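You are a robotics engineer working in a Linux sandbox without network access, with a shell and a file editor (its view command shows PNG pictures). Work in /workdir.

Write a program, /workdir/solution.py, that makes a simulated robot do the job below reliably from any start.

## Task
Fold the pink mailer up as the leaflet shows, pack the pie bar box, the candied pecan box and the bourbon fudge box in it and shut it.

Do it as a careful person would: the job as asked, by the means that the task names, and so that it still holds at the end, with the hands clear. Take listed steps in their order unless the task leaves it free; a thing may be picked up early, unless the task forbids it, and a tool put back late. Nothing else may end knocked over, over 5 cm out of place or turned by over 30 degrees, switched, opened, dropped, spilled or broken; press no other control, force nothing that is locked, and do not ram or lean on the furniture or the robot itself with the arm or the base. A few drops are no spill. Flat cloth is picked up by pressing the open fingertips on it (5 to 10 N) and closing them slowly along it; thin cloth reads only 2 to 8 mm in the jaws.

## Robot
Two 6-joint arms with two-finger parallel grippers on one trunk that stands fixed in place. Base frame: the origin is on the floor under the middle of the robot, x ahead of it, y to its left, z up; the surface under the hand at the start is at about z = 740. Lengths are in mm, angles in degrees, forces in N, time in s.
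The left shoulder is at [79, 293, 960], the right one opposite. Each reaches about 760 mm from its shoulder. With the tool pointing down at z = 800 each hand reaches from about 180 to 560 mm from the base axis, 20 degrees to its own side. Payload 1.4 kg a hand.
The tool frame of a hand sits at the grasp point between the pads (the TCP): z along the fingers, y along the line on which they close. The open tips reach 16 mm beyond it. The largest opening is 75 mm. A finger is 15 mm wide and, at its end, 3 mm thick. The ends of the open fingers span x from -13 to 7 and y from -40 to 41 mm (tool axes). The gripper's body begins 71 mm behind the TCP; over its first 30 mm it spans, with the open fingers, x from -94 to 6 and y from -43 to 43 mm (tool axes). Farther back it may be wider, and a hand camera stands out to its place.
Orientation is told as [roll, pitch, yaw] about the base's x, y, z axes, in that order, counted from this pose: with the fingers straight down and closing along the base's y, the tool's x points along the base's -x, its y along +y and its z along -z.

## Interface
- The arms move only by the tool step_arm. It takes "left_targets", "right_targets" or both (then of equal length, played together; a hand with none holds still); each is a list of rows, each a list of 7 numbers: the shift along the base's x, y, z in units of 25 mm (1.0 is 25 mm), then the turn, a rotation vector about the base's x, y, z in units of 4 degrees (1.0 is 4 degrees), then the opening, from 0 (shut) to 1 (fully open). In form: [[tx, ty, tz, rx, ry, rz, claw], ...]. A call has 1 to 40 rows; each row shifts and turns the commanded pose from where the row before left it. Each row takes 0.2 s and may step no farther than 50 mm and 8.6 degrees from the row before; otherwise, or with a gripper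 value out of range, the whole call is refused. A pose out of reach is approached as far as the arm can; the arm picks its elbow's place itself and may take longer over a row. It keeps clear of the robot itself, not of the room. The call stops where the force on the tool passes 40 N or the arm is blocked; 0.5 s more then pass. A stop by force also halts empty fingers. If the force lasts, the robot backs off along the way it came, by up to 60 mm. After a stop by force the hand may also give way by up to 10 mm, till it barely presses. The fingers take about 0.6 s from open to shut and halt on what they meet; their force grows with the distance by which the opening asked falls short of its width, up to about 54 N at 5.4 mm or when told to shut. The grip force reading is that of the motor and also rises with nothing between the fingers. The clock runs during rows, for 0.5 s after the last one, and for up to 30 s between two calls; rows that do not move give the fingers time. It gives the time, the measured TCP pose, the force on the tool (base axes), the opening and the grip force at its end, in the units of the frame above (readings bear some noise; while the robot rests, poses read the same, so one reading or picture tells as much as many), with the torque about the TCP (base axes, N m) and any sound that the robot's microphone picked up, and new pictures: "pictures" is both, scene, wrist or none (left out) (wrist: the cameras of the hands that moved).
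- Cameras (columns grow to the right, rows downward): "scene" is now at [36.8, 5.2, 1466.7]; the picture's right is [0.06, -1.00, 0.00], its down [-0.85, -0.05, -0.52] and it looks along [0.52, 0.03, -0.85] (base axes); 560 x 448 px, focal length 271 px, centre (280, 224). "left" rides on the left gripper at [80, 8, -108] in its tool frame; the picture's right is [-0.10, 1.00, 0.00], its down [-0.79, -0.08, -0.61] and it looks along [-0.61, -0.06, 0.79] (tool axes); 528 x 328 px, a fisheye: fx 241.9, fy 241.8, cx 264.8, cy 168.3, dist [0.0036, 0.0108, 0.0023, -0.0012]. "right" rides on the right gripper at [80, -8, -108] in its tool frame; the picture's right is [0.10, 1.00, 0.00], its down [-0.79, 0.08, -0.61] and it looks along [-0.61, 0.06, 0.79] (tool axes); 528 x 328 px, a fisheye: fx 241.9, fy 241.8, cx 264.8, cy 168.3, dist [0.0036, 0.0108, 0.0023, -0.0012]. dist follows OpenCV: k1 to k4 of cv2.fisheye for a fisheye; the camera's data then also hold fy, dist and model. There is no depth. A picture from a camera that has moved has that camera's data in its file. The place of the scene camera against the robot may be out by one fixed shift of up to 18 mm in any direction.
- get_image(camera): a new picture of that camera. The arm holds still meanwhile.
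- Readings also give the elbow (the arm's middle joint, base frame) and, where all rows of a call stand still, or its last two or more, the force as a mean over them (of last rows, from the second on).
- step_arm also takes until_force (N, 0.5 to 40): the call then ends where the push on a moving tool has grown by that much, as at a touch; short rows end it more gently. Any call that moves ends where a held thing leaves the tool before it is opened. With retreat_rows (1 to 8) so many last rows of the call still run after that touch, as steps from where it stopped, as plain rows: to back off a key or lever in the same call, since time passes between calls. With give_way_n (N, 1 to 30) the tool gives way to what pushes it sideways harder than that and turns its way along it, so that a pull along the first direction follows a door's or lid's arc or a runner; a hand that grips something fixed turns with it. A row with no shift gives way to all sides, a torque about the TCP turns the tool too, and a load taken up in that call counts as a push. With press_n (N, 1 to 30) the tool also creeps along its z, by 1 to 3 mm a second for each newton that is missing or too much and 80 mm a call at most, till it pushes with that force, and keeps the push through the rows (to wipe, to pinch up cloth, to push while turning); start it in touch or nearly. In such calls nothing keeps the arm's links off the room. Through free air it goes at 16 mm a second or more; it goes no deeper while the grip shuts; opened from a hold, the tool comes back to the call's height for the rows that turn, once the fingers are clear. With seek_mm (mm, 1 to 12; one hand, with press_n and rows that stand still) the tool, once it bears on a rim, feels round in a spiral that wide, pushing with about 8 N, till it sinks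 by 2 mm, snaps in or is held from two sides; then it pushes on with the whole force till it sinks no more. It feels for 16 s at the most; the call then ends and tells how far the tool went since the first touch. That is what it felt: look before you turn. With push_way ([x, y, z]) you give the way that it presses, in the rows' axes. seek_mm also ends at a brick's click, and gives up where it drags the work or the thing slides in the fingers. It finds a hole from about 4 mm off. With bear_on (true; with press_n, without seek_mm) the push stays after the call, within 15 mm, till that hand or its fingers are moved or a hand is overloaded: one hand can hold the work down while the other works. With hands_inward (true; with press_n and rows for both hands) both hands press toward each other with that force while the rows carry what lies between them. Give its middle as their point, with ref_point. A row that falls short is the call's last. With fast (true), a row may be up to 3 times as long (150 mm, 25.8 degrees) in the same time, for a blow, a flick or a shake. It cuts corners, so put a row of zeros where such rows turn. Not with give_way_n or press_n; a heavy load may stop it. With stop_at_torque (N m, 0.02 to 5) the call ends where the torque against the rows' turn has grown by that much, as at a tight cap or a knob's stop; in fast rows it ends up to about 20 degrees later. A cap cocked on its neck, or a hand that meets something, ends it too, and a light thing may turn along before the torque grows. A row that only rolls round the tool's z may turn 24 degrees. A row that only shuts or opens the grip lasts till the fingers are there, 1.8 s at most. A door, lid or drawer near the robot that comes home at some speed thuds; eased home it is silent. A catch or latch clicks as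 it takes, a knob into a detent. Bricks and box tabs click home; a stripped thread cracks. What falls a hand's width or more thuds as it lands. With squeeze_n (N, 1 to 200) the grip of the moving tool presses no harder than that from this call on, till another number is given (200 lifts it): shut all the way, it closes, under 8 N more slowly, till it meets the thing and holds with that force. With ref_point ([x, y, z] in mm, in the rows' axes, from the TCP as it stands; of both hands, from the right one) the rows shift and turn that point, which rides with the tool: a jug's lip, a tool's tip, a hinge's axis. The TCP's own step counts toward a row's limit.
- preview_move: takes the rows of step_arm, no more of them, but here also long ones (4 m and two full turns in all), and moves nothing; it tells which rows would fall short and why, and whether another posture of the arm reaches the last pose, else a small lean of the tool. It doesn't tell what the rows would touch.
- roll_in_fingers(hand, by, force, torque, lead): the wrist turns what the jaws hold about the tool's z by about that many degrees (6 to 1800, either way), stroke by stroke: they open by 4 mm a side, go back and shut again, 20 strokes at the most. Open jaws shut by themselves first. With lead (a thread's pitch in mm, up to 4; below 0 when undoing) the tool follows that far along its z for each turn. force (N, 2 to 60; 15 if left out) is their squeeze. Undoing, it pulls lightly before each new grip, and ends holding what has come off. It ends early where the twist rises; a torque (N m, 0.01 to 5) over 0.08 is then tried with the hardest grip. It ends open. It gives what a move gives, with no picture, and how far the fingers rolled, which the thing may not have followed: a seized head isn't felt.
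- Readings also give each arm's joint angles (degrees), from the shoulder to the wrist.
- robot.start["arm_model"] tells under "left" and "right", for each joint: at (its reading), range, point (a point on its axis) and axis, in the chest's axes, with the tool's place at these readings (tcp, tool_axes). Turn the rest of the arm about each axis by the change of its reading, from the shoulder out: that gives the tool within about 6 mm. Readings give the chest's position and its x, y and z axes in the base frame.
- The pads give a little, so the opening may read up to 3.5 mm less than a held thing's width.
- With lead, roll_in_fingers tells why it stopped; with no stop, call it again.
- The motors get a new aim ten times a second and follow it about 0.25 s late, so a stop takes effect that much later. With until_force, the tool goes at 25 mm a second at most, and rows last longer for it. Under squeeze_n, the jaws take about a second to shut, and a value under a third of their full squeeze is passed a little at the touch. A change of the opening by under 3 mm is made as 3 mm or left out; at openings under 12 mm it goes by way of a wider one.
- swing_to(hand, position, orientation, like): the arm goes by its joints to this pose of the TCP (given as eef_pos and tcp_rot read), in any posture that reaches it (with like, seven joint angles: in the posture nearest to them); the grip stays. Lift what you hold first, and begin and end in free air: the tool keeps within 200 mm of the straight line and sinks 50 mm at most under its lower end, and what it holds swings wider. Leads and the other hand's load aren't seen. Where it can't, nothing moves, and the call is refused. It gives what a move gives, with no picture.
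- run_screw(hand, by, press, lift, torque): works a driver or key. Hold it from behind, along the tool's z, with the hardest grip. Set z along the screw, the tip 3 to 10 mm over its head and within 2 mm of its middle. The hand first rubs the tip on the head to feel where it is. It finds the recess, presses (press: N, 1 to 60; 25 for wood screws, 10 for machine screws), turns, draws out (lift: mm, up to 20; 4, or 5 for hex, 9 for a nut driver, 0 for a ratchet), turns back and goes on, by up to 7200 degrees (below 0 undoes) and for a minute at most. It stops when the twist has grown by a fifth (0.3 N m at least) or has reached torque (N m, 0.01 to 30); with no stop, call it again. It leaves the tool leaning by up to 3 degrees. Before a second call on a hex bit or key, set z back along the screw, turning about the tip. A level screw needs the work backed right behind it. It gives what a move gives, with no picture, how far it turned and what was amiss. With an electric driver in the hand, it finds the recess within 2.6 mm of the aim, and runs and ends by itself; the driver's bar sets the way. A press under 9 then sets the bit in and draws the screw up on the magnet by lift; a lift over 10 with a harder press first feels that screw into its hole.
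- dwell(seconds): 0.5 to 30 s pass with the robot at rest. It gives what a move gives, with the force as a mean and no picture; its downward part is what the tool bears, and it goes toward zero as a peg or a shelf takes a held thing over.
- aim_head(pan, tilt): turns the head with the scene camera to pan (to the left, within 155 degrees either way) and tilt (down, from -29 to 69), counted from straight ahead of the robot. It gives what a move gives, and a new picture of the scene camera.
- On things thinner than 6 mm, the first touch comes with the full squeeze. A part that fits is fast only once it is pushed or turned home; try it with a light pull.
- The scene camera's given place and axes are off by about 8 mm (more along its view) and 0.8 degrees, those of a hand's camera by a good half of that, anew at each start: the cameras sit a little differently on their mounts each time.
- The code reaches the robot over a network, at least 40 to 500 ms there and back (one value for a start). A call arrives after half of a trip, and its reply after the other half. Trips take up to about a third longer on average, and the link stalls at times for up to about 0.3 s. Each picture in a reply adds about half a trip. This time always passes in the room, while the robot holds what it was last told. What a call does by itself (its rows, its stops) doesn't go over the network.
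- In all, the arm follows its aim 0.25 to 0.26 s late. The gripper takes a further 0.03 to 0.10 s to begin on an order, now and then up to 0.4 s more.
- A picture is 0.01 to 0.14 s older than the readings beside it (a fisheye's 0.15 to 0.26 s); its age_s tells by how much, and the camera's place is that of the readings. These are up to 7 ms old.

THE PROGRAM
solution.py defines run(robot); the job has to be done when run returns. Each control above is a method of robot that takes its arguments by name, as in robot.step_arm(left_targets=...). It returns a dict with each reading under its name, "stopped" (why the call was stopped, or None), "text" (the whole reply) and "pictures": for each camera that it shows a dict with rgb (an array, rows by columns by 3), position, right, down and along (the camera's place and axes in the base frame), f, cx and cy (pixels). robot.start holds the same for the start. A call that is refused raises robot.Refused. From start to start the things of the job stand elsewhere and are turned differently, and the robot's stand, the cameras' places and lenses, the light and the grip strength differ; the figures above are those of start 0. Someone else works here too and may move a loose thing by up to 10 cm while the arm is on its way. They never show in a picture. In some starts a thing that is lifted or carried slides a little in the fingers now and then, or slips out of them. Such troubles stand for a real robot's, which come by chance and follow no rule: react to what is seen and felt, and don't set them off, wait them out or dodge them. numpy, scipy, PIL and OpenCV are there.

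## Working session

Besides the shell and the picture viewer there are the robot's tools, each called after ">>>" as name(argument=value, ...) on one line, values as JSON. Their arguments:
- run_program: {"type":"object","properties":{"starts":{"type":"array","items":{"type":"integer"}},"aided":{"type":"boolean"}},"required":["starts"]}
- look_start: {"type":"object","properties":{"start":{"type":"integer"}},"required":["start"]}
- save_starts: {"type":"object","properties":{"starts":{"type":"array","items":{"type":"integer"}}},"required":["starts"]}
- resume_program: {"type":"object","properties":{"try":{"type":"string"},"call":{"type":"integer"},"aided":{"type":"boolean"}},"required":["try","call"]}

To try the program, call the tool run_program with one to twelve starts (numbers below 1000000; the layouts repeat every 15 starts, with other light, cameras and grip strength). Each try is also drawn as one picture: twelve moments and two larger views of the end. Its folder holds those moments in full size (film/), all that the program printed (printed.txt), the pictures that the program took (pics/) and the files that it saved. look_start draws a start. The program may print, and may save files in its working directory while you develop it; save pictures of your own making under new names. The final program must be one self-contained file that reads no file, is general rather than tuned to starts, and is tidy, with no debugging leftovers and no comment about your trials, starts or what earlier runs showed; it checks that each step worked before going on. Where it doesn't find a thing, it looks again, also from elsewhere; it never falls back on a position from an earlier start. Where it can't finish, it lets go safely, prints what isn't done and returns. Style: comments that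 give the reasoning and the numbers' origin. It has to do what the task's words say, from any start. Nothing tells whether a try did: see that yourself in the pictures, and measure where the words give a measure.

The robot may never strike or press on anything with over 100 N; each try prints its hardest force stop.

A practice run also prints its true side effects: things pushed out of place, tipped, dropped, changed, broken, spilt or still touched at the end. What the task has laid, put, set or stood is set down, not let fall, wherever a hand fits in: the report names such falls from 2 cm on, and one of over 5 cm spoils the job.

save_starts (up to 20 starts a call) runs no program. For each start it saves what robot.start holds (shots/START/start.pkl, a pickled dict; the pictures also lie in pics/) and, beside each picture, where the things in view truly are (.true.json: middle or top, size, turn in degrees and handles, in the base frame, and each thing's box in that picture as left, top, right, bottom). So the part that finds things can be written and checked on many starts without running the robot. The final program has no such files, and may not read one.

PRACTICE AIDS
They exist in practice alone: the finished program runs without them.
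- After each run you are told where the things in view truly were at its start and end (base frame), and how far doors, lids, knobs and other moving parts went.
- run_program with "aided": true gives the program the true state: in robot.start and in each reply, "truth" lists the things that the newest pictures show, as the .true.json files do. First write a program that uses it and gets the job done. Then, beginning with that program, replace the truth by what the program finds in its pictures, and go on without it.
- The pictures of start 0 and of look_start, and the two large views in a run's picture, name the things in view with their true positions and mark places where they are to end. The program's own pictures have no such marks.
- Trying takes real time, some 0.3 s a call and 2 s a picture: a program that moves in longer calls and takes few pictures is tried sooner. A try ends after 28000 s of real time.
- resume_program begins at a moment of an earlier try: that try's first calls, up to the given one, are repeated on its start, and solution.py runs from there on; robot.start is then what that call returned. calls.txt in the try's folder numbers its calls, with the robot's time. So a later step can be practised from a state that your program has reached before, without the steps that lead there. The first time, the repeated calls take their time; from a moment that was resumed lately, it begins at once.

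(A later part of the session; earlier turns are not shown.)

```bash
cd /workdir && cat src/p3.py src/p4.py
```

```text
# --------------------------------------------------------------------------------------- motion

STIFFNESS = V(300, 350, 400, 13, 15, 9)     # of the joints' servos, N m / rad, measured by pressing on the table


class Failed(Exception):
    """A step did not go as it should; the hands back out and the state is measured anew."""


class Bot:
    """The robot in calibrated coordinates, with what is known of the mailer and the goods."""

    def __init__(self, robot):
        self.robot, self.reply = robot, robot.start
        self.arm = {s: Arm(robot.start, hand) for s, hand in HAND.items()}
        self.mount = {s: np.zeros(6) for s in (1, -1, 0)}       # each camera's shift and turn; 0 is the head's
        self.box = Box()
        self.station = 0            # the box's yaw for which the tool axes given to way() hold as they are
        self.clicks = 0
        self.aim = {s: self.read_pose(s) for s in HAND}
        self.opening = {s: min(75., self.width(s)) for s in HAND}
        self.target = {s: self.here(s) for s in HAND}
        self.busy = 1               # the hand that moved last
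        self.grip_point = None      # where the holding fingertip was when the box's place was last updated
        self.goods = {}             # poses of the goods on the table
        self.brought = set()        # the goods that have been carried toward the mailer
        self.packed = {}            # poses, in the box frame, of those that lie in it
        self.latched = set()        # the sides whose tabs were heard to click
        self.lid_home = False       # whether the lid was felt to go all the way down
        self.tries = collections.Counter()

    def read(self, s, name):
        return np.array(self.reply[f'{HAND[s]}_{name}'], float)

    def read_pose(self, s):
        """TCP and tool axes as the robot reads them."""
        turn = Rotation.from_euler('xyz', self.read(s, 'tcp_rot'), degrees=True).as_matrix()
        return self.read(s, 'eef_pos'), turn @ DOWNWARD

    def joints(self, s):
        return self.read(s, 'joint angles')[self.arm[s].used]

    def width(self, s):
        return float(self.read(s, 'width'))

    def pose(self, s):
        """TCP and tool axes, corrected by the calibration."""
        return self.arm[s].shifted(*self.read_pose(s), self.joints(s), self.arm[s].offsets)

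    def tip(self, s, finger=0):
        p, R = self.pose(s)
        return p + R @ (TIP + V(0, finger * self.width(s) / 2, 0))

    def here(self, s):
        """The waypoint at which a hand is now."""
        return Way(self.tip(s), self.pose(s)[1], self.opening[s])

    def way(self, p, R, w=0., finger=0, F=(0, 0, 0)):
        """A waypoint whose place and force are given in the box frame."""
        return Way(self.box.to_base(p), yawed(self.box.pose[2] - self.station) @ R, w, finger, self.box.axes @ V(*F))

    def order(self, s, way):
        """The pose to command for a waypoint: beyond it by as much as the soft joints yield to its force."""
        arm = self.arm[s]
        q, _ = arm.ik(way.tcp(), way.R, self.joints(s))
        _, _, points, axes = arm.fk(q)
        torque = np.cross(axes, (way.p - points) / 1000) @ way.F
        return arm.shifted(way.tcp(), way.R, q, np.degrees(torque / STIFFNESS) - arm.offsets)

    def go(self, ways, step=25, turn=6, hold=0, may_stop=False, **options):
        """Moves the hands through their waypoints ({side: Way or list}) together, a row at most step mm and
        turn degrees, then holds for so many rows. Raises Failed on a stop unless may_stop."""
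        ways = {s: w if isinstance(w, list) else [w] for s, w in ways.items()}
        rows, legs = {s: [] for s in ways}, []
        self.busy = list(ways)[-1]
        for k in range(max(map(len, ways.values()))):
            leg = {s: w[min(k, len(w) - 1)] for s, w in ways.items()}
            moves = {}
            for s, way in leg.items():
                p, R = self.order(s, way)
                moves[s] = (p - self.aim[s][0], to_rv(R @ self.aim[s][1].T), self.opening[s], way.w)
                self.aim[s], self.opening[s] = (p, R), way.w
            n = max(int(max(np.linalg.norm(d) / step, np.linalg.norm(r) / turn)) + 1 for d, r, _, _ in moves.values())
            for s, (d, r, w0, w1) in moves.items():
                rows[s] += [[*d / n / 25, *r / n / 4, (w0 + (w1 - w0) * (i + 1) / n) / 75] for i in range(n)]
            legs += [leg] * n
        for s in rows:
            rows[s] += [[0] * 6 + [self.opening[s] / 75]] * hold
        legs += legs[-1:] * hold
        for first in range(0, len(legs), 40):
            call = {HAND[s] + '_targets': [[*map(float, row[:6]), float(np.clip(row[6], 0, 1))]
                                           for row in rows[s][first:first + 40]] for s in rows}
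            call.update({k: v for k, v in options.items() if k != 'pictures' or first + 40 >= len(legs)})
            self.reply = self.robot.step_arm(**call)
            self.clicks += self.reply['text'].count('click')
            stopped = self.reply['stopped'] or ('out of reach' if 'out of reach' in self.reply['text'] else '')
            done = min(first + 40, len(legs))
            if stopped:
                row = re.search(r'row (\d+)', self.reply['stopped'] or self.reply['text'])
                done = min(done, first + int(row.group(1))) if row else done
            self.target.update(legs[done - 1])
            if stopped:
                self.opening.update({s: 75 * rows[s][done - 1][6] for s in rows})
                break
        if not stopped:
            return True
        # After a stop the robot takes the poses that it has reached as its commands.
        for s in HAND if self.reply['stopped'] else ways:
            self.aim[s] = self.read_pose(s)
        if 'held thing' in stopped and not may_stop:
            # A flap that slips from between the jaws ends a call too; it is no obstacle.
            rest = [leg for k, leg in enumerate(legs[done - 1:]) if k == 0 or leg is not legs[done + k - 2]]
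            ways = {s: [leg.get(s, self.target[s]) for leg in rest] for s in HAND}
            return self.go(ways, step, turn, hold, **options)
        if not may_stop:
            raise Failed(stopped)
        return False

    def resync(self, *sides):
        """Rows are relative, and a stop leaves the command some millimetres from where it is reckoned to be.
        A swing to the reckoned pose makes it exact again. These hands must be at rest in free air."""
        for s in sides:
            (p, R), (p1, R1) = self.aim[s], self.read_pose(s)
            if np.linalg.norm(p - p1) > 3 or np.linalg.norm(to_rv(R @ R1.T)) > .9:     # more than friction leaves
                angles = Rotation.from_matrix(R @ DOWNWARD).as_euler('xyz', degrees=True)
                with contextlib.suppress(self.robot.Refused):
                    self.reply = self.robot.swing_to(hand=HAND[s], position=p.tolist(), orientation=angles.tolist(),
                                                     like=self.read(s, 'joint angles').tolist())

    def camera(self, s, picture):
        """Calibrated place and axes of the head's camera (s = 0) or of a hand's."""
        p = V(*picture['position'])
        R = Rotation.from_matrix(np.array([picture[k] for k in ('right', 'down', 'along')]).T).as_matrix()
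        if s:
            (p0, R0), (p1, R1) = self.read_pose(s), self.pose(s)
            p, R = p1 + R1 @ R0.T @ (p - p0), R1 @ R0.T @ R
        return p + R @ self.mount[s][:3], R @ rv(*self.mount[s][3:])

    def views(self):
        """The pictures of the last reply, {0: head, 1: left, -1: right}, with the robot masked out."""
        views = {}
        for s, name in ((0, 'scene'), *HAND.items()):
            picture = self.reply['pictures'].get(name)
            if picture is not None:
                views[s] = View(picture, *self.camera(s, picture))
                solids = [] if s else [PLATE]
                for k, arm in self.arm.items():
                    solids += arm_solids(arm, self.joints(k) + arm.offsets, self.width(k), k == s)
                views[s].hide(solids)
        return views


# -------------------------------------------------------------------------------------- looking


def post(s):
    """Where a hand waits between steps: beside the mailer, its camera looking at it from the side."""
    return Way((385, s * 255, 960), lean(s, 30, 8, 75))


def high_post(s):
    """A second viewpoint, from which other faces of the card catch the light."""
    return Way((350, s * 290, 1010), lean(s, 22, 12, 60))


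def aside(s):
    """Where an arm hides nothing of the table from the head's camera."""
    return Way((255, s * 540, 950), lean(s, 8, 8))


def look_from(bot, place, pictures='both'):
    """Brings both hands to place(side); the two still rows let the arms settle before the pictures."""
    bot.go({s: place(s) for s in HAND}, step=40, turn=8, hold=2, pictures=pictures)
    return list(bot.views().values())


def find_blank(bot):
    """Finds the flat blank with the head's camera, turning the head if need be."""
    for pan, tilt in ((0, 58), (0, 50), (20, 58), (-20, 58), (0, 66)):
        bot.go({s: aside(s) for s in HAND}, step=40, turn=8)
        bot.reply = bot.robot.aim_head(pan=pan, tilt=tilt)
        view = bot.views()[0]
        bot.box = Box(search_pose([view], Box()))
        if fit_edges([view], bot.box, spreads(10, .01), (10, 1), (6, 4, 3, 2))[1] > .6:
            return
    raise Failed('the flat mailer is not to be seen')


# Tip x, y from the hands' midline, height, tilt, fwd, yaw: poses as varied as those of the work to come.
CALIBRATION_POSES = ((400, 170, 170, 25, 10, 20), (380, 130, 120, 25, 12, 75), (450, 140, 80, 55, 15, 85),
                     (440, 120, 70, 58, 25, 0), (340, 150, 60, 50, 5, -15), (330, 120, 70, 12, 8, 0),
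                     (470, 110, 90, 5, 30, 10), (420, 140, 110, 0, 5, 80), (350, 160, 100, 40, 25, 45),
                     (460, 170, 60, 20, 5, -20), (390, 110, 150, 45, 0, 10), (430, 120, 60, 30, 20, 55))


def calibrate(bot):
    """Finds the joints' offsets and the cameras' mounts from pictures of the flat blank.

    The read poses of the hands are off by up to 6 degrees, the folds need them within about 2 mm. Each
    picture tells how its camera must move for the blank's outline to fit; these moves are explained by six
    offsets and a mount per arm, the head camera's mount and the blank's pose (33 unknowns)."""
    for s in HAND:
        bot.arm[s].offsets = np.zeros(6)
    bot.mount = {s: np.zeros(6) for s in bot.mount}
    find_blank(bot)
    midline = np.clip(bot.box.to_base((50, 0, 0))[1], -60, 60)
    shots = [bot.reply]
    for k, (x, y, z, *angles) in enumerate(CALIBRATION_POSES):
        shift = midline + (0, 50, -50)[k % 3]
        bot.go({s: Way((x, shift + s * y, TABLE + z), lean(s, *angles), 30) for s in HAND},
               step=35, turn=8, hold=2, pictures='wrist', may_stop=True)
        shots.append(bot.reply)
    view = look_from(bot, aside, 'scene')[0]
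    last, box = bot.reply, bot.box.but()
    if np.linalg.norm(search_pose([view], box)[:2] - box.pose[:2]) > 18:
        raise Failed('the mailer was moved during the calibration')
    first = {1: 0, -1: 12, 0: 24}
    prior = np.diag(1 / np.r_[np.tile([2.5] * 6 + [4] * 3 + [.6] * 3, 2), [8] * 3, [.8] * 3, [20, 20, 3]] ** 2)
    x = np.zeros(33)
    for reaches in ((14, 8, 5, 3, 3), (6, 4, 3, 2)):
        data = []
        for bot.reply in shots:
            for s, view in bot.views().items():
                p, R, J = view.p, view.R, np.zeros((6, 33))
                if reaches[0] > 10:
                    lock_on(view, bot.box)
                info, matched = fit_edges([view], bot.box.but(), spreads(.01, .01), (15, 5), reaches)
                if matched < .6:
                    continue
                if s:
                    _, _, points, axes = bot.arm[s].fk(bot.joints(s))
                    J[:, first[s]:first[s] + 6] = np.vstack([np.radians(np.cross(axes, p - points)).T, axes.T])
                m = first[s] + 6 * abs(s)
                J[:3, m:m + 3] = J[3:, m + 3:m + 6] = R
                J[:2, 30:32] = -np.eye(2)
                J[:, 32] = -np.r_[np.radians(np.cross(UP, p - bot.box.to_base((0, 0, 0)))), UP]
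                # The joints' play leaves each picture about 0.6 mm and 0.2 degrees off on its own.
                cover = np.linalg.inv(info[-6:, -6:] + 1e-4 * np.eye(6)) + np.diag([.36] * 3 + [.04] * 3)
                data.append((s, J, np.r_[view.p - p, to_rv(view.R @ R.T)], np.linalg.inv(cover)))
        d = np.zeros(33)
        for k in range(6):
            misses = [(y - J @ d) @ W @ (y - J @ d) for _, J, y, W in data]
            rows = [(J, y, W / (1 + min(k, 1) * miss / 20)) for (_, J, y, W), miss in zip(data, misses)]
            d = np.linalg.solve(prior + sum(J.T @ W @ J for J, _, W in rows),
                                sum(J.T @ W @ y for J, y, W in rows) - prior @ x)
        x += d
        bot.box.state[:3] += d[30:]
        for s, m in first.items():
            bot.mount[s] = bot.mount[s] + d[m + 6 * abs(s):][:6]
            if s:
                bot.arm[s].offsets = bot.arm[s].offsets + d[m:m + 6]
    bot.reply = last
    agreeing = [s for (s, *_), miss in zip(data, misses) if miss < 30]
    if min(agreeing.count(s) for s in HAND) < 7:
        raise Failed('the calibration pictures disagree')


def survey(bot, *creases):
    """Measures the mailer from both posts and the head; creases names those that may be far from expected."""
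    matched, box = measure(look_from(bot, post), bot.box, creases)
    if matched < .55:       # a right fit matches 60 to 95 % of the silhouette
        second = measure(look_from(bot, high_post), bot.box, creases)
        matched, box = max((matched, box), second, key=lambda found: found[0])
        bot.go({s: post(s) for s in HAND}, hold=2)
    if matched < .3:
        raise Failed('the mailer is not to be made out')
    bot.box = box.but((*box.pose[:2], wrap(box.pose[2])))
    bot.resync(*HAND)


def via(bot, s, *ways, **options):
    """Moves one hand through these waypoints."""
    return bot.go({s: list(ways)}, **options)


def withdraw(bot):
    """Backs both hands out from wherever they are: along the fingers, which taper, then over the lid."""
    for s in (bot.busy, -bot.busy):
        here = bot.here(s)
        if min(np.linalg.norm(here.p - place(s).p) for place in (post, aside)) < 30:
            continue
        if here.w == 0 and holds_good(bot, s):
            lower(bot, s, here.but((TABLE + 10 - here.p[2]) * UP))
        here = bot.here(s).but(w=min(75, bot.width(s) + 8))
        via(bot, s, here, hold=2, may_stop=True, squeeze_n=200)
        via(bot, s, here.but(-110 * here.R[:, 2]), step=12, may_stop=True)
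        x, y, _ = bot.tip(s)
        if s * y < 120:
            via(bot, s, Way((min(x, 360), y, 990), lean(s, 50, 10)), step=15, may_stop=True)
        via(bot, s, post(s), may_stop=True)


# ---------------------------------------------------------------------------------------- goods

WORK_ZONE = (-365, 330)         # y between which the blank and the fingers sweep the table


def locate_goods(bot, names):
    """Finds these goods on the table with the head's camera; it looks again, farther round and with the arms
    elsewhere, for any that it misses."""
    for name in names:
        bot.goods.pop(name, None)
    for place, pan, tilt in ((aside, 22, 58), (post, 40, 52), (aside, 45, 64)):
        bot.go({s: place(s) for s in HAND}, step=40, turn=8)
        views = []
        for aim in ((pan, tilt), (-pan, tilt), (0, 58)):
            bot.reply = bot.robot.aim_head(pan=aim[0], tilt=aim[1])
            views.append(bot.views()[0])
        for name in names:
            if name not in bot.goods and (pose := find_good(views, name, bot.box)) is not None:
                bot.goods[name] = pose
        if set(names) <= set(bot.goods):
            return


def grip_way(s, pose, fwd, z=TABLE):
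    """Jaws round a good that lies at pose, the tool pointing along it by fwd.

    The pads reach ahead of a leaning tip, so the tip goes 12 mm short of the middle, 10 mm over the ground."""
    Z = yawed(pose[2])
    return Way(V(*pose[:2], z) + Z @ V(-12, 0, 10), Z @ lean(s, 0, fwd), 72)


def plate_gap(arm, way):
    """How far the gripper, its camera and the wrist stay ahead of the robot's own plate."""
    q, _ = arm.ik(way.tcp(), way.R, arm.q0)
    corners = np.vstack(arm_solids(arm, q, way.w, False)[:5])
    return corners[corners[:, 2] < PLATE[:, 2].max() + 25, 0].min() - PLATE[:, 0].max() + 10


def choose_grip(bot, pose, leans):
    """The hand, the good's pose as seen from the end that is gripped, and the lean; None if out of reach."""
    s = 1 if pose[1] > 0 else -1
    options = []
    for flip in (0, 180):
        for rank, fwd in enumerate(leans):
            way = grip_way(s, pose + (0, 0, flip), fwd)
            room = min(min(bot.arm[s].slack(w), plate_gap(bot.arm[s], w)) for w in (way, way.but(120 * UP)))
            if room > 3:
                options.append((min(room, 12) - 3 * rank, flip, fwd))
    if options:
        _, flip, fwd = max(options)
        return s, pose + (0, 0, flip), fwd


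def rake(bot, pose):
    """Draws a good that no grip reaches toward the shoulder, with the fingertips behind it."""
    s = 1 if pose[1] > 0 else -1
    away = V(*pose[:2], 0) - V(*bot.arm[s].points[0, :2], 0)
    heading = np.degrees(np.arctan2(away[1], away[0]))
    u, skew = unit(away), heading - pose[2]
    edge = min(GOOD[0] / 2 / (abs(cos(skew)) + 1e-6), (GOOD[1] / 2 + 12 * abs(cos(skew))) / (abs(sin(skew)) + 1e-6))
    for fwd in (25, 33, 40, 46):        # beyond 46 degrees the hand's camera would touch the table
        behind = Way(V(*pose[:2], TABLE + 9) + u * (edge + 16 + fwd / 4), yawed(heading) @ lean(s, 0, fwd), 20)
        if bot.arm[s].slack(behind.but(30 * UP)) > -1:
            break
    via(bot, s, behind.but(70 * UP - 60 * u), behind.but(30 * UP), may_stop=True)
    drawn = behind.but(-u * np.clip(np.linalg.norm(away) - 430, 60, 140))
    via(bot, s, behind, drawn, drawn.but(10 * u + 5 * UP), drawn.but(80 * UP + 10 * u), step=12, may_stop=True)


def pick(bot, name, leans):
    """Grips and lifts a good. Gives the hand and its lean, or None if no grip with these leans reaches it."""
    for _ in range(3):
        choice = choose_grip(bot, bot.goods[name], leans)
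        if choice is None:
            return None
        s, pose, fwd = choice
        way = grip_way(s, pose, fwd)
        via(bot, s, way.but(120 * UP), way.but(60 * UP), step=35, turn=8, hold=2, pictures='wrist')
        # Someone may have moved it meanwhile, and the hand's camera sees it better anyway.
        seen = find_good([bot.views()[s]], name, bot.box)
        if seen is None:
            bot.tries['see', name] += 1
            if bot.tries['see', name] % 2:
                raise Failed(f'the {name} box is not where it was')
            seen = pose         # the head's camera has just found it here again
        bot.goods[name] = seen
        if np.linalg.norm(seen[:2] - pose[:2]) < 25:
            break
    way = grip_way(s, V(*seen[:2], pose[2] + wrap(2 * (seen[2] - pose[2])) / 2), fwd)
    via(bot, s, way.but(30 * UP), way, step=12, hold=1, until_force=14)
    via(bot, s, way.but(w=0), hold=4, squeeze_n=16)
    convey(bot, s, way.but(35 * UP, w=0))
    return s, fwd


def holds_good(bot, s):
    """A good is 46 mm wide, and the pads give by up to 3.5 mm."""
    return 39 < bot.width(s) < 51


def convey(bot, s, *ways, **options):
    """Moves a gripped good and checks that it is still between the jaws."""
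    if not via(bot, s, *ways, may_stop=True, **options) or not holds_good(bot, s):
        raise Failed('the good is not in the hand, or it met something')


def lower(bot, s, way):
    """Lowers a gripped good to way, or until it touches down; tells whether it got there."""
    via(bot, s, way.but(-3 * UP), step=5, hold=1, may_stop=True, until_force=9)
    return bot.tip(s)[2] < way.p[2] + 9


def room_at(spot, others):
    """Least distance from these outlines to the middle third of a good that lies lengthwise at spot."""
    return min(-cv2.pointPolygonTest(cv2.convexHull(P[:, :2].astype(np.float32)), (spot[0] + x, spot[1]), True)
               for P in others for x in (-15, 0, 15))


def in_the_way(pose):
    y = good_corners(pose)[:, 1]
    return y.max() > WORK_ZONE[0] and y.min() < WORK_ZONE[1]


def lay_aside(bot, name, s, fwd):
    """Sets the good in the hand down beside the work zone, lengthwise, with room for the open jaws (58 mm).

    The table's sides may be as near as y = 490."""
    others = outlines(bot.box) + [good_corners(pose) for other, pose in bot.goods.items() if other != name]
    spots = [V(x, s * y, 0) for y in (415, 440, 392) for x in (380, 500, 410, 440, 470, 530, 560, 350)]
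    spots = [spot for spot in spots if bot.arm[s].slack(grip_way(s, spot, fwd).but(35 * UP)) > 2] or spots
    for _ in range(3):
        spot = max(spots, key=lambda spot: min(room_at(spot, others), 58))
        way = grip_way(s, spot, fwd).but(w=0)
        raised = bot.here(s).but(max(0, TABLE + 45 - bot.tip(s)[2]) * UP)
        convey(bot, s, raised, way.but(35 * UP), way.but(27 * UP), step=20)
        if lower(bot, s, way):
            break
        others.append(good_corners(spot))
    here = bot.here(s).but(w=68)
    via(bot, s, here, here, here.but(70 * UP), step=15, squeeze_n=200)


def park(bot, name):
    """Moves a good to where it is out of the way and easy to grip."""
    held = pick(bot, name, (27, 15, 36, 4, -6))
    if held is None:
        rake(bot, bot.goods[name])
    else:
        lay_aside(bot, name, *held)


def clear_table(bot):
    """Parks every good that lies where the mailer is to be folded."""
    for _ in range(9):
        locate_goods(bot, GOODS)
        names = [name for name, pose in bot.goods.items() if in_the_way(pose)]
        if not names:
            return
        try:
            park(bot, max(names, key=lambda name: abs(bot.goods[name][1])))
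        except Failed:
            withdraw(bot)


# --------------------------------------------------------------------------- moving the mailer

ACROSS = V(408, 30, -90)        # lid to the right: each long crease lies between the hands
AHEAD = V(430, 0, 0)            # lid away from the robot: each side faces a hand
NEAR = V(382, 0, 0)             # the same, with the wings in reach
SHUT = V(392, 45, -87)          # lid to the right again: one hand is before the tuck flap, one behind the lid

DRAG_SPOTS = [(x, s * y) for s in HAND for x, y in
              ((-92, 128), (92, 128), (207, 120), (280, 45), (0, 205), (0, 135), (-95, 55), (190, 45))]


def drag(bot, goal):
    """One stroke of both fingertips pressed on the flat blank, toward the goal pose.

    Finger and table grip the card about equally, so the fingers must be far apart and on small flaps to turn
    it, and about a tenth of the turn is lost. They keep 285 mm ahead, where there is always table."""
    box = bot.box
    spots = [spot for spot in DRAG_SPOTS if spot[0] < 251 or box['tuck'] < 10]      # not on a creased tuck flap
    pivot, end = box.to_base((50, 0, 0)), Box(goal).to_base((50, 0, 0)) - (7, 0, 0)     # loaded tips creep ahead
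    turns = {np.clip(1.12 * wrap(goal[2] - box.pose[2]), -most, most) for most in (75, 55, 35, 15, 0)}
    best = (-np.inf,)
    for turn, shift in [(turn, part * (end - pivot)) for turn in turns for part in (1, .6, .3)]:
        paths = np.array([[pivot + t * shift + yawed(t * turn) @ (box.to_base((*spot, CARD)) - pivot)
                           for t in np.linspace(0, 1, 9)] for spot in spots])
        usable = {s: paths[(paths[..., 0].min(1) > 285) & (paths[..., 0].max(1) < 580)
                           & (np.linalg.norm(paths[..., :2] - bot.arm[s].points[0, :2], axis=2).max(1) < 550)]
                  for s in HAND}
        for left in usable[1]:
            for right in usable[-1]:
                apart = (left - right)[:, 1].min()
                span = min(np.linalg.norm(left[0] - right[0]), 400)
                score = abs(turn) + np.linalg.norm(shift) / 3 + span / 3 + apart / 20
                if apart > 160 and score > best[0]:
                    best = (score, {1: left, -1: right}, turn / 1.12, shift)
    if len(best) == 1:
        raise Failed('no place to press on the blank')
    _, path, turn, shift = best

    def way(s, k):
        p = path[s][k]
        return Way(p, lean(s, 8 + max(0, 100 - s * p[1]) / 8, np.interp(p[0], [400, 600], [0, 25])))

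    bot.go({s: way(s, 0).but(30 * UP) for s in HAND}, step=35, turn=8)
    bot.go({s: way(s, 0).but(F=-7 * UP) for s in HAND}, step=10, hold=1)
    for s in HAND:      # each millimetre of error in height is 2 N, so the height is taken from the touch
        path[s][:, 2] = bot.tip(s)[2]
    bot.go({s: [way(s, k).but(F=5 * unit(path[s][k] - path[s][k - 1]) - 10 * UP) for k in range(1, 9)]
            for s in HAND}, step=14, hold=1)
    bot.go({s: [bot.here(s).but(z * UP) for z in (3, 45)] for s in HAND}, step=12)
    yaw = box.pose[2] + turn
    box.state[:3] = (*(pivot + shift - yawed(yaw) @ V(50, 0, 0))[:2], yaw)


def front_grip(box, y, flip, tilt, up=38):
    """Jaws astride the front wall at Y = y, so far up the wall, leaning along it by tilt."""
    R = box.axes @ rv(0, box['front'] - 90, 0) @ rv(tilt, 0, 0) @ yawed(flip) @ DOWNWARD
    return Way(box.to_base(box.on('front', -64 - up, y, 0)), R)


def seize(bot, s, way, squeeze):
    """Pinches the front wall at way."""
    via(bot, s, way.but(-80 * way.R[:, 2], w=40), step=35, turn=8)
    via(bot, s, way.but(w=40), step=20)
    via(bot, s, way, hold=3, squeeze_n=squeeze)
    if not 1 < bot.width(s) < 8:
        raise Failed('the front wall is not between the jaws')


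def let_go(bot, s):
    """Opens the jaws and backs out along the fingers."""
    here = bot.here(s).but(w=40)
    via(bot, s, here, here, here.but(-80 * here.R[:, 2]), squeeze_n=200)


def carry(bot, goal):
    """Pinches the front wall and slides the mailer as far toward the goal pose as one wrist can turn."""
    box = bot.box
    change = V(*(goal[:2] - box.pose[:2]), wrap(goal[2] - box.pose[2]))
    stages = [box.but(box.pose + t * change) for t in np.linspace(0, 1, 7)]
    options = []
    for s in HAND:
        for grip in [(s * 45, flip, tilt) for flip in (90, -90) for tilt in (0, 12, -12, 24, -24)]:
            ways = [front_grip(stage, *grip) for stage in stages]
            room = [bot.arm[s].slack(way) if s * way.p[1] > -45 else -1
                    for way in [front_grip(box, *grip, up=118)] + ways]
            n = (np.minimum.accumulate(room) > 6).sum()
            options.append((n, min(*room[:max(n, 1)], 20) - abs(grip[2]) / 4, s, ways))
    n, _, s, ways = max(options, key=lambda option: option[:2])
    if n < 3:
        raise Failed('the front wall is out of reach')

    def overhead(way):
        """Higher than the tuck flap (230 mm), which the hand must pass; up there the wrist has to lean."""
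        return Way((*way.p[:2], TABLE + 250), rv(-s * 20, -20, 0) @ way.R, 40)

    via(bot, s, post(s).but(30 * UP), overhead(ways[0]), step=35, turn=8, may_stop=True)
    seize(bot, s, ways[0], 30)
    via(bot, s, *[way.but(2 * UP) for way in ways[1:n - 1]], step=12, turn=4, hold=1)
    bot.box = stages[n - 2]
    let_go(bot, s)
    via(bot, s, overhead(bot.here(s)), post(s).but(30 * UP), step=35, turn=8, may_stop=True)
```

```bash
cd /workdir && cat src/p5.py
```

```text
# -------------------------------------------------------------------------------------- folding
# The creases are far stiffer than the card is heavy, so one hand holds the mailer down while the other folds.
# A crease springs back to about 0.55 * (farthest angle - 8 degrees), so each is bent well past its goal.
# Places are in the box frame and follow from PANELS: the floor's creases lie at X = +-64 and Y = +-103, the lid's
# at X = 127 and 251, and the walls are 63 mm high. A fresh crease takes about 0.25 N m, which is 5 N at the 45 mm
# lever of a fingertip; a holding hand presses three times as hard. The leans keep each gripper's body and camera
# off the table, the standing panels and the other arm.
# Each step enters the angles that it expects in bot.box and returns the creases that are to be measured.


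class Arc:
    """The swing of a flap about a hinge point, from direction out (0 degrees) toward direction up (90)."""

    def __init__(self, hinge, out, up=UP):
        self.hinge, self.out, self.up = V(*hinge), V(*out), V(*up)

    def along(self, t):
        return self.out * cos(t) + self.up * sin(t)

    def onward(self, t):
        return self.up * cos(t) - self.out * sin(t)

    def at(self, t, r, behind=0):
        return self.hinge + r * self.along(t) - behind * self.onward(t)


def hold(bot, s, x, y, R, force, pull=0):
    """Presses a shut hand on the card at (x, y). It touches first: loaded in the air, it would swerve."""
    z = CARD + 6 * abs(R[2, 0])         # a corner of the 12 mm wide tip touches first
    via(bot, s, bot.way((x, y, 25), R))
    via(bot, s, bot.way((x, y, z), R, F=-2 * UP), step=10, hold=1)
    x, y, _ = bot.box.from_base(bot.tip(s))
    via(bot, s, bot.way((x, y, z), R, F=(pull, 0, -force)), step=8)
    bot.grip_point = bot.tip(s)


def follow(bot, s):
    """The holding hand yields sideways, and the mailer goes with it."""
    bot.box.state[:2] += (bot.tip(s) - bot.grip_point)[:2]
    bot.grip_point = bot.tip(s)


def lifted(bot, s, *heights):
    """Waypoints straight above a hand. A first one of a few millimetres takes the load off before it moves on."""
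    return [bot.here(s).but(z * UP) for z in heights]


def hold_floor(bot, s, x=6, tilt=20):
    """Holds the mailer by its floor, leaning so as to clear the front wall, the lid and the other hand."""
    R = lean(s, tilt, 32)
    via(bot, s, *[bot.way((x, s * y, z), R) for x, y, z in ((-45, 110, 150), (-35, tilt + 15, 110), (-10, tilt, 60))],
        step=35)
    hold(bot, s, x, s * tilt, R, 17)


def leave_floor(bot, s, tilt=20):
    R = lean(s, tilt, 32)
    via(bot, s, *lifted(bot, s, 3), bot.way((-10, s * tilt, 60), R), bot.way((-38, s * (tilt + 15), 120), R),
        bot.way((-45, s * 150, 160), R))


def hold_front(bot, s, angle=91):
    """Holds the mailer down by its front wall and keeps that at this angle. The hand leans far out, or its
    wrist would push the tuck flap, and with it the back wall, away."""
    def way(angle, down=0):
        return front_grip(bot.box.but(front=angle), s * 50, -s * 90, -s * 48, 44).but(F=-down * UP)

    seize(bot, s, way(bot.box['front']), 200)
    via(bot, s, way(angle, 3), way(angle, 13), step=6, turn=3, hold=1)


def leave_front(bot, s):
    via(bot, s, *lifted(bot, s, 2))
    let_go(bot, s)


def tuck_gap(box):
    """Height of the tuck flap's edge over the table."""
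    return box.on('tuck', 308, 0, -CARD / 2)[2]


def prise_lid(bot):
    """No finger gets under the flat blank. So one is pushed against the tuck flap's edge and lifts it by
    friction until the lid's crease keeps a few degrees."""
    R = yawed(-10) @ lean(-1, 9, 10)
    hold_R = lean(1, 25, 8)
    bot.go({1: bot.way((100, -10, 50), hold_R), -1: bot.way((320, 0, 40), R, 44, -1)}, step=35, turn=8)
    hold(bot, 1, 102, -10, hold_R, 17, pull=-3)
    push = 9

    def way(p, F=(0, 0, 0)):
        return bot.way(p, R, 44, -1, F)

    via(bot, -1, way((319, 0, 15)))
    via(bot, -1, way((319, 0, 0), (0, 0, -7)), step=6, hold=1)
    via(bot, -1, way((304, 0, 0), (-5, 0, -8)), way((303, 0, 0), (-push, 0, -11)), step=5, hold=1)
    x = bot.box.from_base(bot.tip(-1, -1))[0]
    if x < 290:
        raise Failed('the fingertip did not catch the edge')
    arc = Arc((np.clip(x, 298, 308) - 181, 0, 0), (1, 0, 0))
    for step, angles in ((5, (0, 5, 10)), (8, (17, 24, 31))):
        via(bot, -1, *[way(arc.at(t, 181), -push * arc.along(t) + 1.7 * min(1, t / 8) * arc.onward(t)) for t in angles],
            step=step)
    via(bot, -1, way(arc.at(31, 186) + 5 * UP), way(arc.at(31, 210) + 5 * UP), step=12)
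    via(bot, 1, *lifted(bot, 1, 3, 50))
    bot.box['lid'] = 4
    return 'lid',


def crease_tuck(bot):
    """Gets a finger under the tuck flap and creases it: raised, it is the ramp that lets a finger under the lid."""
    arc = Arc((251, 0, 1), (1, 0, 0))
    z = np.clip(tuck_gap(bot.box) - 4, 6, 9)

    def way(t, load=1):
        R = lean(-1, np.interp(t, [30, 112], [52, 40]), 8)
        F = 6 * arc.onward(t) - np.interp(t, [100, 120], [0, 2]) * arc.along(t)
        return bot.way(arc.at(t, 42, 2), R, 44, -1, load * F)

    R, hold_R = lean(-1, 52, 8), lean(1, 25, 8)
    bot.go({1: bot.way((100, -10, 50), hold_R), -1: bot.way((335, 0, 40), R, 44, -1)}, step=35, turn=8)
    hold(bot, 1, 102, -10, hold_R, 10)
    via(bot, -1, bot.way((325, 0, z), R, 44, -1), bot.way((295, 0, z), R, 44, -1), step=12)
    via(bot, 1, *lifted(bot, 1, 3, 25))
    hold(bot, 1, 200, 0, lean(1, 48, 10), 16)
    via(bot, -1, *[way(t) for t in np.linspace(15, 112, 7)], step=12, hold=1)
    via(bot, -1, way(95, 0), way(75, 0), bot.way((300, 0, 45), R, 44, -1), bot.way((330, 0, 90), R, 44, -1), step=15)
    via(bot, 1, *lifted(bot, 1, 3, 50))
    bot.box['tuck'] = 57
    return 'tuck', 'lid'


def under_lid(t):
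    """Tool axes for the right finger under the lid while that stands at t degrees."""
    return (yawed(np.interp(t, [90, 130], [-18, 0]))
            @ lean(-1, np.interp(t, [5, 30, 80, 150], [52, 72, 62, 22]), np.interp(t, [90, 150], [0, 12])))


def crease_front(bot):
    """Holds the front wall down and lifts all the rest by the lid, so that the wall rests raised afterwards."""
    arc, hold_R = Arc((-64, -15, 1), (1, 0, 0)), lean(1, 25, 8)
    bot.go({1: bot.way((-86, -10, 40), hold_R), -1: bot.way((320, -15, 60), under_lid(0))}, step=35, turn=8)
    hold(bot, 1, -86, -10, hold_R, 15)
    via(bot, -1, *[bot.way((x, -15, z), under_lid(0)) for x, z in ((290, 20), (275, 8), (245, 8))])
    lift = ((2, 303), (5, 294), (10, 290), (20, 288), (30, 280), (40, 265), (50, 250), (58, 240))
    via(bot, -1, *[bot.way(arc.at(t, r), under_lid(t), F=arc.onward(t)) for t, r in lift], step=12, hold=1)
    via(bot, -1, *[bot.way(arc.at(t, r), under_lid(t)) for t, r in ((45, 262), (30, 285), (15, 300), (8, 320))],
        bot.way((310, -15, 50), under_lid(0)), bot.way((330, -15, 100), under_lid(0)), step=30)
    via(bot, 1, *lifted(bot, 1, 3, 50))
    bot.box = bot.box.but(front=16, lid=8)
    return 'front', 'back', 'lid'


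def raise_walls(bot):
    """Folds the front wall over onto the floor and, while the left finger stays on it as the holder, the back
    wall likewise. Bent to 160 degrees they spring back to about upright."""
    front, back = Arc((-64, 25, 1), (-1, 0, 0)), Arc((64, 0, 1), (1, 0, 0))

    def left(t, load=1.):
        R = lean(1, np.interp(t, [30, 118, 150], [52, 38, 42]), 10)
        F = 5 * front.onward(t) - np.interp(t, [100, 120, 150], [0, 2, 1]) * front.along(t)
        p = front.at(t, 47, np.interp(t, [110, 140], [2, 4]))
        return bot.way(p, R, np.interp(t, [112, 140], [44, 0]), 1, load * F)

    def right(t, load=1.):
        r = np.interp(t, [58, 82, 112], [165, 88, 50])      # the finger slides from the lid down to the wall
        F = 300 / r * back.onward(t) - np.interp(t, [105, 125, 150], [0, 1.5, 1]) * back.along(t)
        return bot.way(back.at(t, r, 4), under_lid(t), F=load * F)

    R, hold_R = lean(1, 52, 10), lean(-1, 42, 12)
    bot.go({1: bot.way((-150, 25, 50), R, 44, 1),
            -1: [bot.way((170, -15, 140), hold_R), bot.way((60, -15, 70), hold_R)]}, step=35)
    hold(bot, -1, 10, -5, hold_R, 16)
    via(bot, 1, bot.way((-142, 25, 8), R, 44, 1), bot.way((-116, 25, 8), R, 44, 1), step=12)
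    via(bot, 1, *[left(t) for t in (20, 35, 50, 66, 81, 97, 112, 126, 140, 152)], step=10, hold=1)
    via(bot, 1, left(162, 3.6), step=6, hold=2)
    via(bot, 1, left(155, 2.6), step=6)
    follow(bot, -1)
    via(bot, -1, *lifted(bot, -1, 3), bot.way((60, 0, 70), hold_R),
        *[bot.way((x, 0, z), under_lid(0)) for x, z in ((290, 110), (320, 60))], hold=2)
    bot.resync(-1)
    via(bot, -1, *[bot.way((x, 0, z), under_lid(0)) for x, z in ((290, 20), (275, 8), (245, 8))])
    via(bot, -1, *[right(t) for t in (4, 12, 24, 36, 47, 58, 64, 70, 76, 82)], step=14, hold=1)
    via(bot, -1, *[right(t) for t in (92, 102, 112, 120, 132, 142, 152)], step=12, hold=1)
    R = lean(1, 42, 10)
    via(bot, 1, *[left(t, 0).but(w=0) for t in (145, 125, 105, 85)],
        bot.way((-120, 5, 60), R), bot.way((-220, 5, 100), R), step=15)
    via(bot, -1, right(163, 3), step=6, hold=25)        # a crease that is held for some seconds keeps more
    via(bot, -1, *[right(t, 0) for t in (145, 125, 110, 95, 79)],
        right(79, 0).but(bot.box.axes @ V(70, 0, 10)), step=15)
    bot.box = bot.box.but(front=92, back=90, lid=0, tuck=48)
    for side in HAND.values():
        bot.box[side + ' front ear'], bot.box[side + ' back ear'] = -33, -22       # the floor bent them back
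    return 'front', 'back', 'lid', 'tuck'


def fold_ear(bot, s, end):
    """Sweeps the ear on side s of the front (end = -1) or back wall (1) to about 155 degrees.

    If its wall tips inward the ear digs into the side flap. So the finger pushes low, and the holding hand
    keeps the front wall, which is the softer one, at 80 degrees."""
    wall = 'front' if end < 0 else 'back'
    name = f'{HAND[s]} {wall} ear'
    w, start = 82 if end < 0 else min(90, bot.box[wall] + 6), min(bot.box[name], 0)
    arc = Arc((end * (64 + 13 * cos(w)), s * 100, 3 + 13 * sin(w)), (0, s, 0), (-end * sin(w), 0, cos(w)))

    def R(t):
        return yawed(s * (15 if end < 0 else np.interp(t, [0, 70, 150], [12, 22, 40]))) @ lean(s, 54)

    def way(t, load=2):
        p = arc.at(t, 44, np.interp(t, [0, 60, 120], [9, 5, 7])) + np.interp(t, [100, 150], [0, 5]) * UP
        return bot.way(p, R(t), F=load * arc.onward(t))

    if end < 0:
        hold_front(bot, -s, w)
        entry, leave = [(-115, 190, 140), (-115, 178, 40)], leave_front
    else:
        hold_floor(bot, -s)
        entry, leave = [(20, 215, 120), (30, 192, 30), (98, 180, 18)], leave_floor
    via(bot, s, *[bot.way((x, s * y, z), R(0)) for x, y, z in entry],
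        bot.way(arc.at(start, 44) + (end * 32, 0, 0), R(0)))
    via(bot, s, *[way(t) for t in (start, 20, 40, 60, 80, 100, 120, 140, 158 + 5 * end)], step=12, hold=3)
    # A folded ear lies over the card in every view, so the finger has to tell whether it came through.
    swept = np.linalg.norm(bot.tip(s) - bot.target[s].p) < 20
    via(bot, s, *[way(t, 0) for t in (140, 120, 100, 80)], bot.way((end * 20, s * 150, 30), R(80)),
        bot.way((0, s * 200, 110), R(0)), step=18)
    leave(bot, -s)
    bot.box[name] = 85 if swept else 35
    return name, wall


def crease_side(bot, s):
    """Rolls the mailer by its front wall onto side s, so that the table bends the side flap up at its root."""
    box = bot.box
    grip, hinge = front_grip(box, s * 55, -s * 90, 0), box.to_base((0, s * 103, 0))

    def way(a):
        Q = box.axes @ rv(-s * a, 0, 0) @ box.axes.T
        return Way(hinge + Q @ (grip.p - hinge) + min(a, 30) / 2 * UP, Q @ grip.R)

    seize(bot, s, grip, 200)
    via(bot, s, *[way(a) for a in (15, 30, 45, 60)], step=15, turn=5, hold=2)
    via(bot, s, *[way(a) for a in (45, 30, 15, 0)], step=15, turn=5, hold=1)
    let_go(bot, s)
    box[HAND[s] + ' outer'] = 20
    return HAND[s] + ' outer',


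def right_back_wall(bot, s):
    """Draws the back ear down to the floor, which brings its wall upright. Folding the ears has left the wall
    leaning, and the ear then stands so high that the inner wall cannot roll over it."""
    R, ear = square(s, 0, 46), HAND[s] + ' back ear'
    start = bot.way(bot.box.on(ear, 108, s * 134, 0), R, 34)
    swing = bot.box.but(back=92).on(ear, 108, s * 134, 0) - bot.box.on(ear, 108, s * 134, 0)
    clear = start.but(-90 * start.R[:, 2])
    via(bot, s, clear, start, step=20)
    via(bot, s, start.but(w=0), hold=4, squeeze_n=10)
    via(bot, s, start.but(bot.box.axes @ swing, w=0, F=5 * bot.box.axes @ unit(swing)), step=5, hold=8)
    here = bot.here(s).but(w=34)
    via(bot, s, here, here, clear, squeeze_n=200)


def roll_side(bot, s):
    """Stands the side wall up and rolls its inner wall over the ears until both tabs click into the floor.

    The other hand keeps the front wall upright, so that its end stops the side wall at 90 degrees; that would
    pass a leaning wall and lever the ears inward. The lower finger keeps the outer wall upright while the upper
    one folds the inner wall over; then both pinch the double wall lightly and slide down it."""
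    arc, side = Arc((-6, s * 103, 1), (0, s, 0)), HAND[s]

    def R(tilt):
        return square(s, tilt, np.interp(tilt, [16, 31], [35, 32]))

    def outside(tilt, w, z, push, lift=0):
        return bot.way((-4, s * 105, z), R(tilt), w, s, (0, -s * push, lift))

    def astride(w, z, down=0):
        return bot.way((-4, s * 99, z), R(0), w, F=-down * UP)

    def set_side(outer, top, inner):
        angles = {'outer': outer, 'top': top, 'inner': inner, 'front ear': 90, 'back ear': 90}
        bot.box = bot.box.but(front=89, back=87, **{f'{side} {name}': a for name, a in angles.items()})

    hold_front(bot, -s)
    if bot.box['back'] < 86:
        right_back_wall(bot, s)
    clicks = bot.clicks
    via(bot, s, bot.way((-15, s * 275, 120), R(30)), *[bot.way((-6, s * y, 15), R(55)) for y in (262, 215)])
    lift = ((12, 100, 55, 0), (30, 100, 55, 0), (50, 96, 57, 15), (70, 90, 60, 34), (88, 87, 62, 36))
    via(bot, s, *[bot.way(arc.at(t, r, 2), R(tilt), w, -s, 1.5 * arc.onward(t)) for t, r, tilt, w in lift],
        step=12, hold=1)
    set_side(55, 38, 72)        # as the wall would spring back
    # Of the two creases, 7 mm apart, the first must fold all the way before the second yields; afterwards nothing
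    # can bend it farther. So the upper fingertip bears only 17 mm beyond them at first.
    via(bot, s, outside(62, 36, 52, 6, -3), step=6, hold=1)
    via(bot, s, outside(56, 41, 42, 6, -7), outside(50, 40, 32, 6, -9), outside(47, 39, 29, 6, -10),
        step=5, turn=3, hold=3)
    via(bot, s, outside(40, 45, 29, 6, -6), outside(31, 50, 29, 6, -3), step=6, turn=3, hold=1)
    via(bot, s, outside(24, 50, 26, 5, -2), outside(16, 46, 19, 5, -2), outside(8, 42, 13, 5, -4), step=6, turn=3)
    for squeeze in (13, 17, 13, 21):
        if bot.width(s) > 10.5:         # the finished double wall is 10 mm thick
            # The tabs scrape over the floor for the last 20 degrees. Friction locks the wall against any push but
            # one at its very foot.
            via(bot, s, outside(2, 36, 9, 4, -4), step=6, turn=3, hold=1)
            via(bot, s, outside(0, 24, 9, 3), outside(0, 12, 11, 2, 1), astride(0, 13), step=4, hold=3, squeeze_n=200)
        via(bot, s, astride(17, 15), astride(17, 33), step=8)
        via(bot, s, astride(0, 33), hold=3, squeeze_n=200)
        if bot.width(s) < 10.5:
            via(bot, s, astride(0, 28, 9), astride(0, 20, 13), step=4, hold=2, squeeze_n=squeeze)
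        if bot.clicks - clicks >= 2:
            break
    if bot.clicks > clicks:
        bot.latched.add(s)
        set_side(90, 83, 97)
    here = bot.here(s).but(w=36)
    via(bot, s, here, here, bot.way((-45, s * 99, 100), R(0), 36), bot.way((-50, s * 190, 150), R(15)),
        step=15, squeeze_n=200)
    leave_front(bot, -s)
    return side + ' outer',


def open_lid(bot):
    """Bends the lid back so that it rests about 25 degrees beyond upright and leaves room for the hands."""
    R = lean(1, 12, 42)
    hold_front(bot, -1)
    via(bot, 1, bot.way((-50, 150, 130), R), bot.way((-10, 45, 105), R))
    via(bot, 1, *[bot.way((x, 42, z), R) for x, z in ((50, 105), (100, 122), (145, 108))], step=15, hold=8)
    via(bot, 1, bot.way((90, 42, 125), R), bot.way((-15, 45, 125), R), bot.way((-50, 150, 140), R))
    leave_front(bot, -1)
    bot.box['lid'] = -24
    return 'lid', 'tuck'


def fold_wing(bot, s):
    """Folds a lid wing flat onto the lid between the jaws; it springs back to a little over 90 degrees.

    The lid's crease is softer than the wing's, and the lid gives way until its tuck flap leans on the holding hand.
    To ease that, the finger is rolled at first so that it bears low on the wing."""
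    name, box = HAND[s] + ' wing', bot.box.but(lid=7)
    behind = -28 + min(0, bot.box['lid'] - 7)

    def way(y, ahead, w, push=(0, 0), yaw=0):
        R = yawed(s * yaw) @ rv(0, 12 + 1.5 * yaw, 0) @ lean(s, 66, 0, 90)
        p = box.on('lid', 189 - yaw / 2, s * y, ahead)
        return bot.way(p, R, w, 1 if R[0, 1] < 0 else -1, (-push[0], -s * push[1], 0))

    clear = bot.way((20, s * 200, 150), lean(s, 45, 15, 45))
    hold_floor(bot, -s, -5, 8)
    via(bot, s, clear, way(185, -25, 0, yaw=20), way(165, behind, 0, yaw=20), way(132, behind, 0, yaw=20))
    via(bot, s, way(132, -8, 0, (2, 0), 20), way(130, 7, 6, (3, 1), 18), way(124, 22, 24, (3, 1.5), 12),
        way(113, 32, 50, (1.5, 2), 5), way(100, 34, 64, (0, 2)), way(82, 33, 64, (0, 2)), step=12, hold=1)
    via(bot, s, way(80, 35, 38, (0, 2)), way(70, 27, 30, (0, 2)), way(66, 15, 18, (0, 1)), way(65, 2, 0),
        step=12, hold=9)
    via(bot, s, way(66, 20, 30), way(80, 33, 60), way(105, 33, 64), way(160, 33, 64), clear, step=14)
    leave_floor(bot, -s, 8)
    bot.box[name] = 95
    return name, 'lid'


# ------------------------------------------------------------------------- packing and shutting
# The goods lie side by side, lengthwise from front to back. The jaws cannot come near the side walls, so the
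# first two are laid near the middle and spread apart; the third goes between them. The wings come down at
# Y = 86 to 92, which leaves a gap of about 62 mm.


def middle_gap(bot):
    """Middle and width of the free strip between two packed goods."""
    low, high = sorted((good_corners(pose)[:, 1] for pose in bot.packed.values()), key=np.mean)
    return (low.max() + high.min()) / 2, high.min() - low.max()


def look_inside(bot, name):
    """A good that left the jaws on its way and is not on the table may have fallen into the mailer."""
    pose = find_good(look_from(bot, post), name, bot.box, inside=True) if name in bot.brought else None
    if pose is not None:
        pose = V(*bot.box.from_base(V(*pose[:2], TABLE))[:2], wrap(2 * (pose[2] - bot.box.pose[2])) / 2)
    if pose is None or (abs(good_corners(pose)[:, :2]) > (75, 110)).any():
        raise Failed(f'the {name} box is not to be seen')
    bot.packed[name] = pose


def pack(bot, name):
    """Lays a good in the mailer. It is there if the jaws still held it when it touched down on the floor."""
    locate_goods(bot, [other for other in GOODS if other not in bot.packed])
    if name not in bot.goods:
        return look_inside(bot, name)
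    held = pick(bot, name, (30, 24, 34))        # with these leans the hand fits between front wall and lid
    if held is None:
        return park(bot, name)
    s, fwd = held
    bot.brought.add(name)
    if len(bot.packed) == 2:
        y = middle_gap(bot)[0]
    else:
        y = 32 * (-np.sign(sum(pose[1] for pose in bot.packed.values())) or s)

    def way(x, y, z, w=0):
        return grip_way(s, V(*bot.box.to_base((x, y, 0))[:2], bot.box.pose[2]), fwd, TABLE + CARD + z).but(w=w)

    # The good stays low as long as it can, lest it slip, and passes ahead of the wing.
    path = [way(20, s * 195, 35), way(-8, s * 165, 78), way(-15, y, 78), way(0, y, 72)]
    try:
        convey(bot, s, *path, way(0, y, 30), step=20)
        for aside_by in (6, -12, None):         # if it lands on a neighbour, it is tried 6 mm to either side
            if lower(bot, s, way(0, y, 0)):
                break
            if aside_by is None:
                bot.packed = {other: pose * (1, .8, 1) for other, pose in bot.packed.items()}       # spread anew
                raise Failed('the good came down on something')
            convey(bot, s, way(0, y, 30), way(0, y := y + aside_by, 30), step=8)
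    except Failed:
        if holds_good(bot, s):
            convey(bot, s, bot.here(s).but((path[-1].p[2] - bot.tip(s)[2]) * UP), path[1], step=20)
            lay_aside(bot, name, s, fwd)
        raise
    bot.packed[name] = V(0, y, 0)
    here = bot.here(s).but(w=53)
    via(bot, s, here, here, here, here.but(25 * UP), way(-5, y, 80, 53), way(-45, y, 115, 53),
        way(-45, s * 200, 140, 53), step=15, squeeze_n=200)


def spread(bot, last):
    """Opens the jaws between the first two goods and so pushes them toward the sides.

    The hand that will bring the last good does it, so that its error is the same both times. Leaning fingers
    are a wedge in plan and turn the goods, so it stands as upright as the lid allows."""
    s = 1 if bot.goods.get(last, V(0, 0))[1] > 0 else -1
    y, R = middle_gap(bot)[0], lean(s, 0, 13)

    def way(y, z, w=0):
        return bot.way((-6, y, z), R, w)

    above = [bot.way((-60, s * 200, 150), R), bot.way((-60, y, 125), R), bot.way((-25, y, 90), R)]
    via(bot, s, *above, way(y, 35))
    via(bot, s, way(y, 9), way(y / 2, 9, 16), way(0, 9, 32), way(0, 9, 47), step=8, hold=2)
    via(bot, s, way(0, 9, 38), way(0, 35, 38), *above[::-1])
    bot.packed = {name: V(0, 53 * np.sign(pose[1] - y), 0) for name, pose in bot.packed.items()}


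def shut(bot):
    """Shuts the lid with the left jaws astride the tuck flap's crease while the right hand backs the mailer.

    The front finger curls the tuck flap to 115 degrees, where it meets the wings and clears the front wall; the
    other finger bears on the lid. Then the jaws turn with the lid until the flap is behind the front wall. They
    stay narrow: if the flap's edge came to bear on the finger's face, the lid would jam."""
    def straddle(lid, tuck, r=44, push=2, onward=0):
        box, tilt = bot.box.but(lid=lid, tuck=tuck), np.interp(lid, [-27, 20, 45, 70], [34, 26, 22, 36])
        p, (Rs, _) = box.on('tuck', 251 + r, 20, -2.5), box.but((0, 0, 0)).frames()
        shutting, curling = (Rs[NAMES.index(name), :, 2] for name in ('lid', 'tuck'))
        w = (box.on('lid', 200, 20, -4) - p) @ shutting / (V(cos(tilt), 0, sin(tilt)) @ shutting)
        return bot.way(p, square(1, tilt, 25), np.clip(w, 40, 75), 1, push * curling + onward * shutting)

    def press(lid, tilt, w, force):
        return bot.way(bot.box.but(lid=lid).on('lid', 205, 20, -2.5), square(1, tilt, 25), w, -1, -force * UP)

    R = lean(-1, 58, 15)
    via(bot, -1, bot.way((220, 20, 150), R), bot.way((135, 20, 48), R), bot.way((80, 20, 38), R))
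    via(bot, -1, bot.way((64, 20, 38), R), step=6, hold=1)
    lid, tuck = bot.box['lid'], bot.box['tuck']
    first = straddle(lid, tuck, push=0)
    wide = first.but(w=min(75, first.w + 16))
    via(bot, 1, *[wide.but(bot.box.axes @ V(x, 0, z)) for x, z in ((-125, 35), (-5, 35), (5, 0))])
    curl = [straddle(a, max(t, tuck)) for a, t in ((-10, 50), (0, 60), (12, 75), (20, 88)) if a > lid]
    via(bot, 1, straddle(lid, tuck), *curl, straddle(max(lid, 28), 104), step=10, hold=1)
    via(bot, 1, straddle(40, 114, 41, 2.5, 1), straddle(50, 116, 39, 2.5, 2), step=8, hold=2, pictures='both')
    seen = bot.box.but(lid=45, tuck=116)
    scan_creases(list(bot.views().values()), seen, ['lid'])
    followed = seen['lid'] > 37         # a wing that lands on its side wall stops the lid at about 30 degrees
    if followed:
        via(bot, 1, straddle(60, 116, 37, 2.5, 3), straddle(69, 116, 36, 2.5, 3), step=8, turn=3, hold=1)
        via(bot, 1, press(72, 22, 46, 3), press(76, 6, 58, 4), step=6, turn=3, hold=1)
        via(bot, 1, press(83, -5, 60, 5), press(180 - bot.box['back'], -10, 60, 7), step=5, turn=3, hold=30)
        # The cameras can hardly tell the last ten degrees. The tips' midpoint ends 70 mm over the table on a shut
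        # lid, and about 80 mm where a flap is caught.
        bot.lid_home = bot.tip(1)[2] < TABLE + 75
    else:
        via(bot, 1, straddle(28, 104), straddle(12, 80), straddle(0, 65).but(w=75), step=12)
    top = max(TABLE + 235 - bot.tip(1)[2], 30)
    bot.go({1: lifted(bot, 1, 4, top), -1: [bot.way((x, 20, z), R) for x, z in ((90, 40), (160, 110))]}, step=12)
    bot.box = bot.box.but(lid=90, tuck=90) if followed else bot.box.but(lid=12, tuck=62)
    return 'lid', 'tuck'
```

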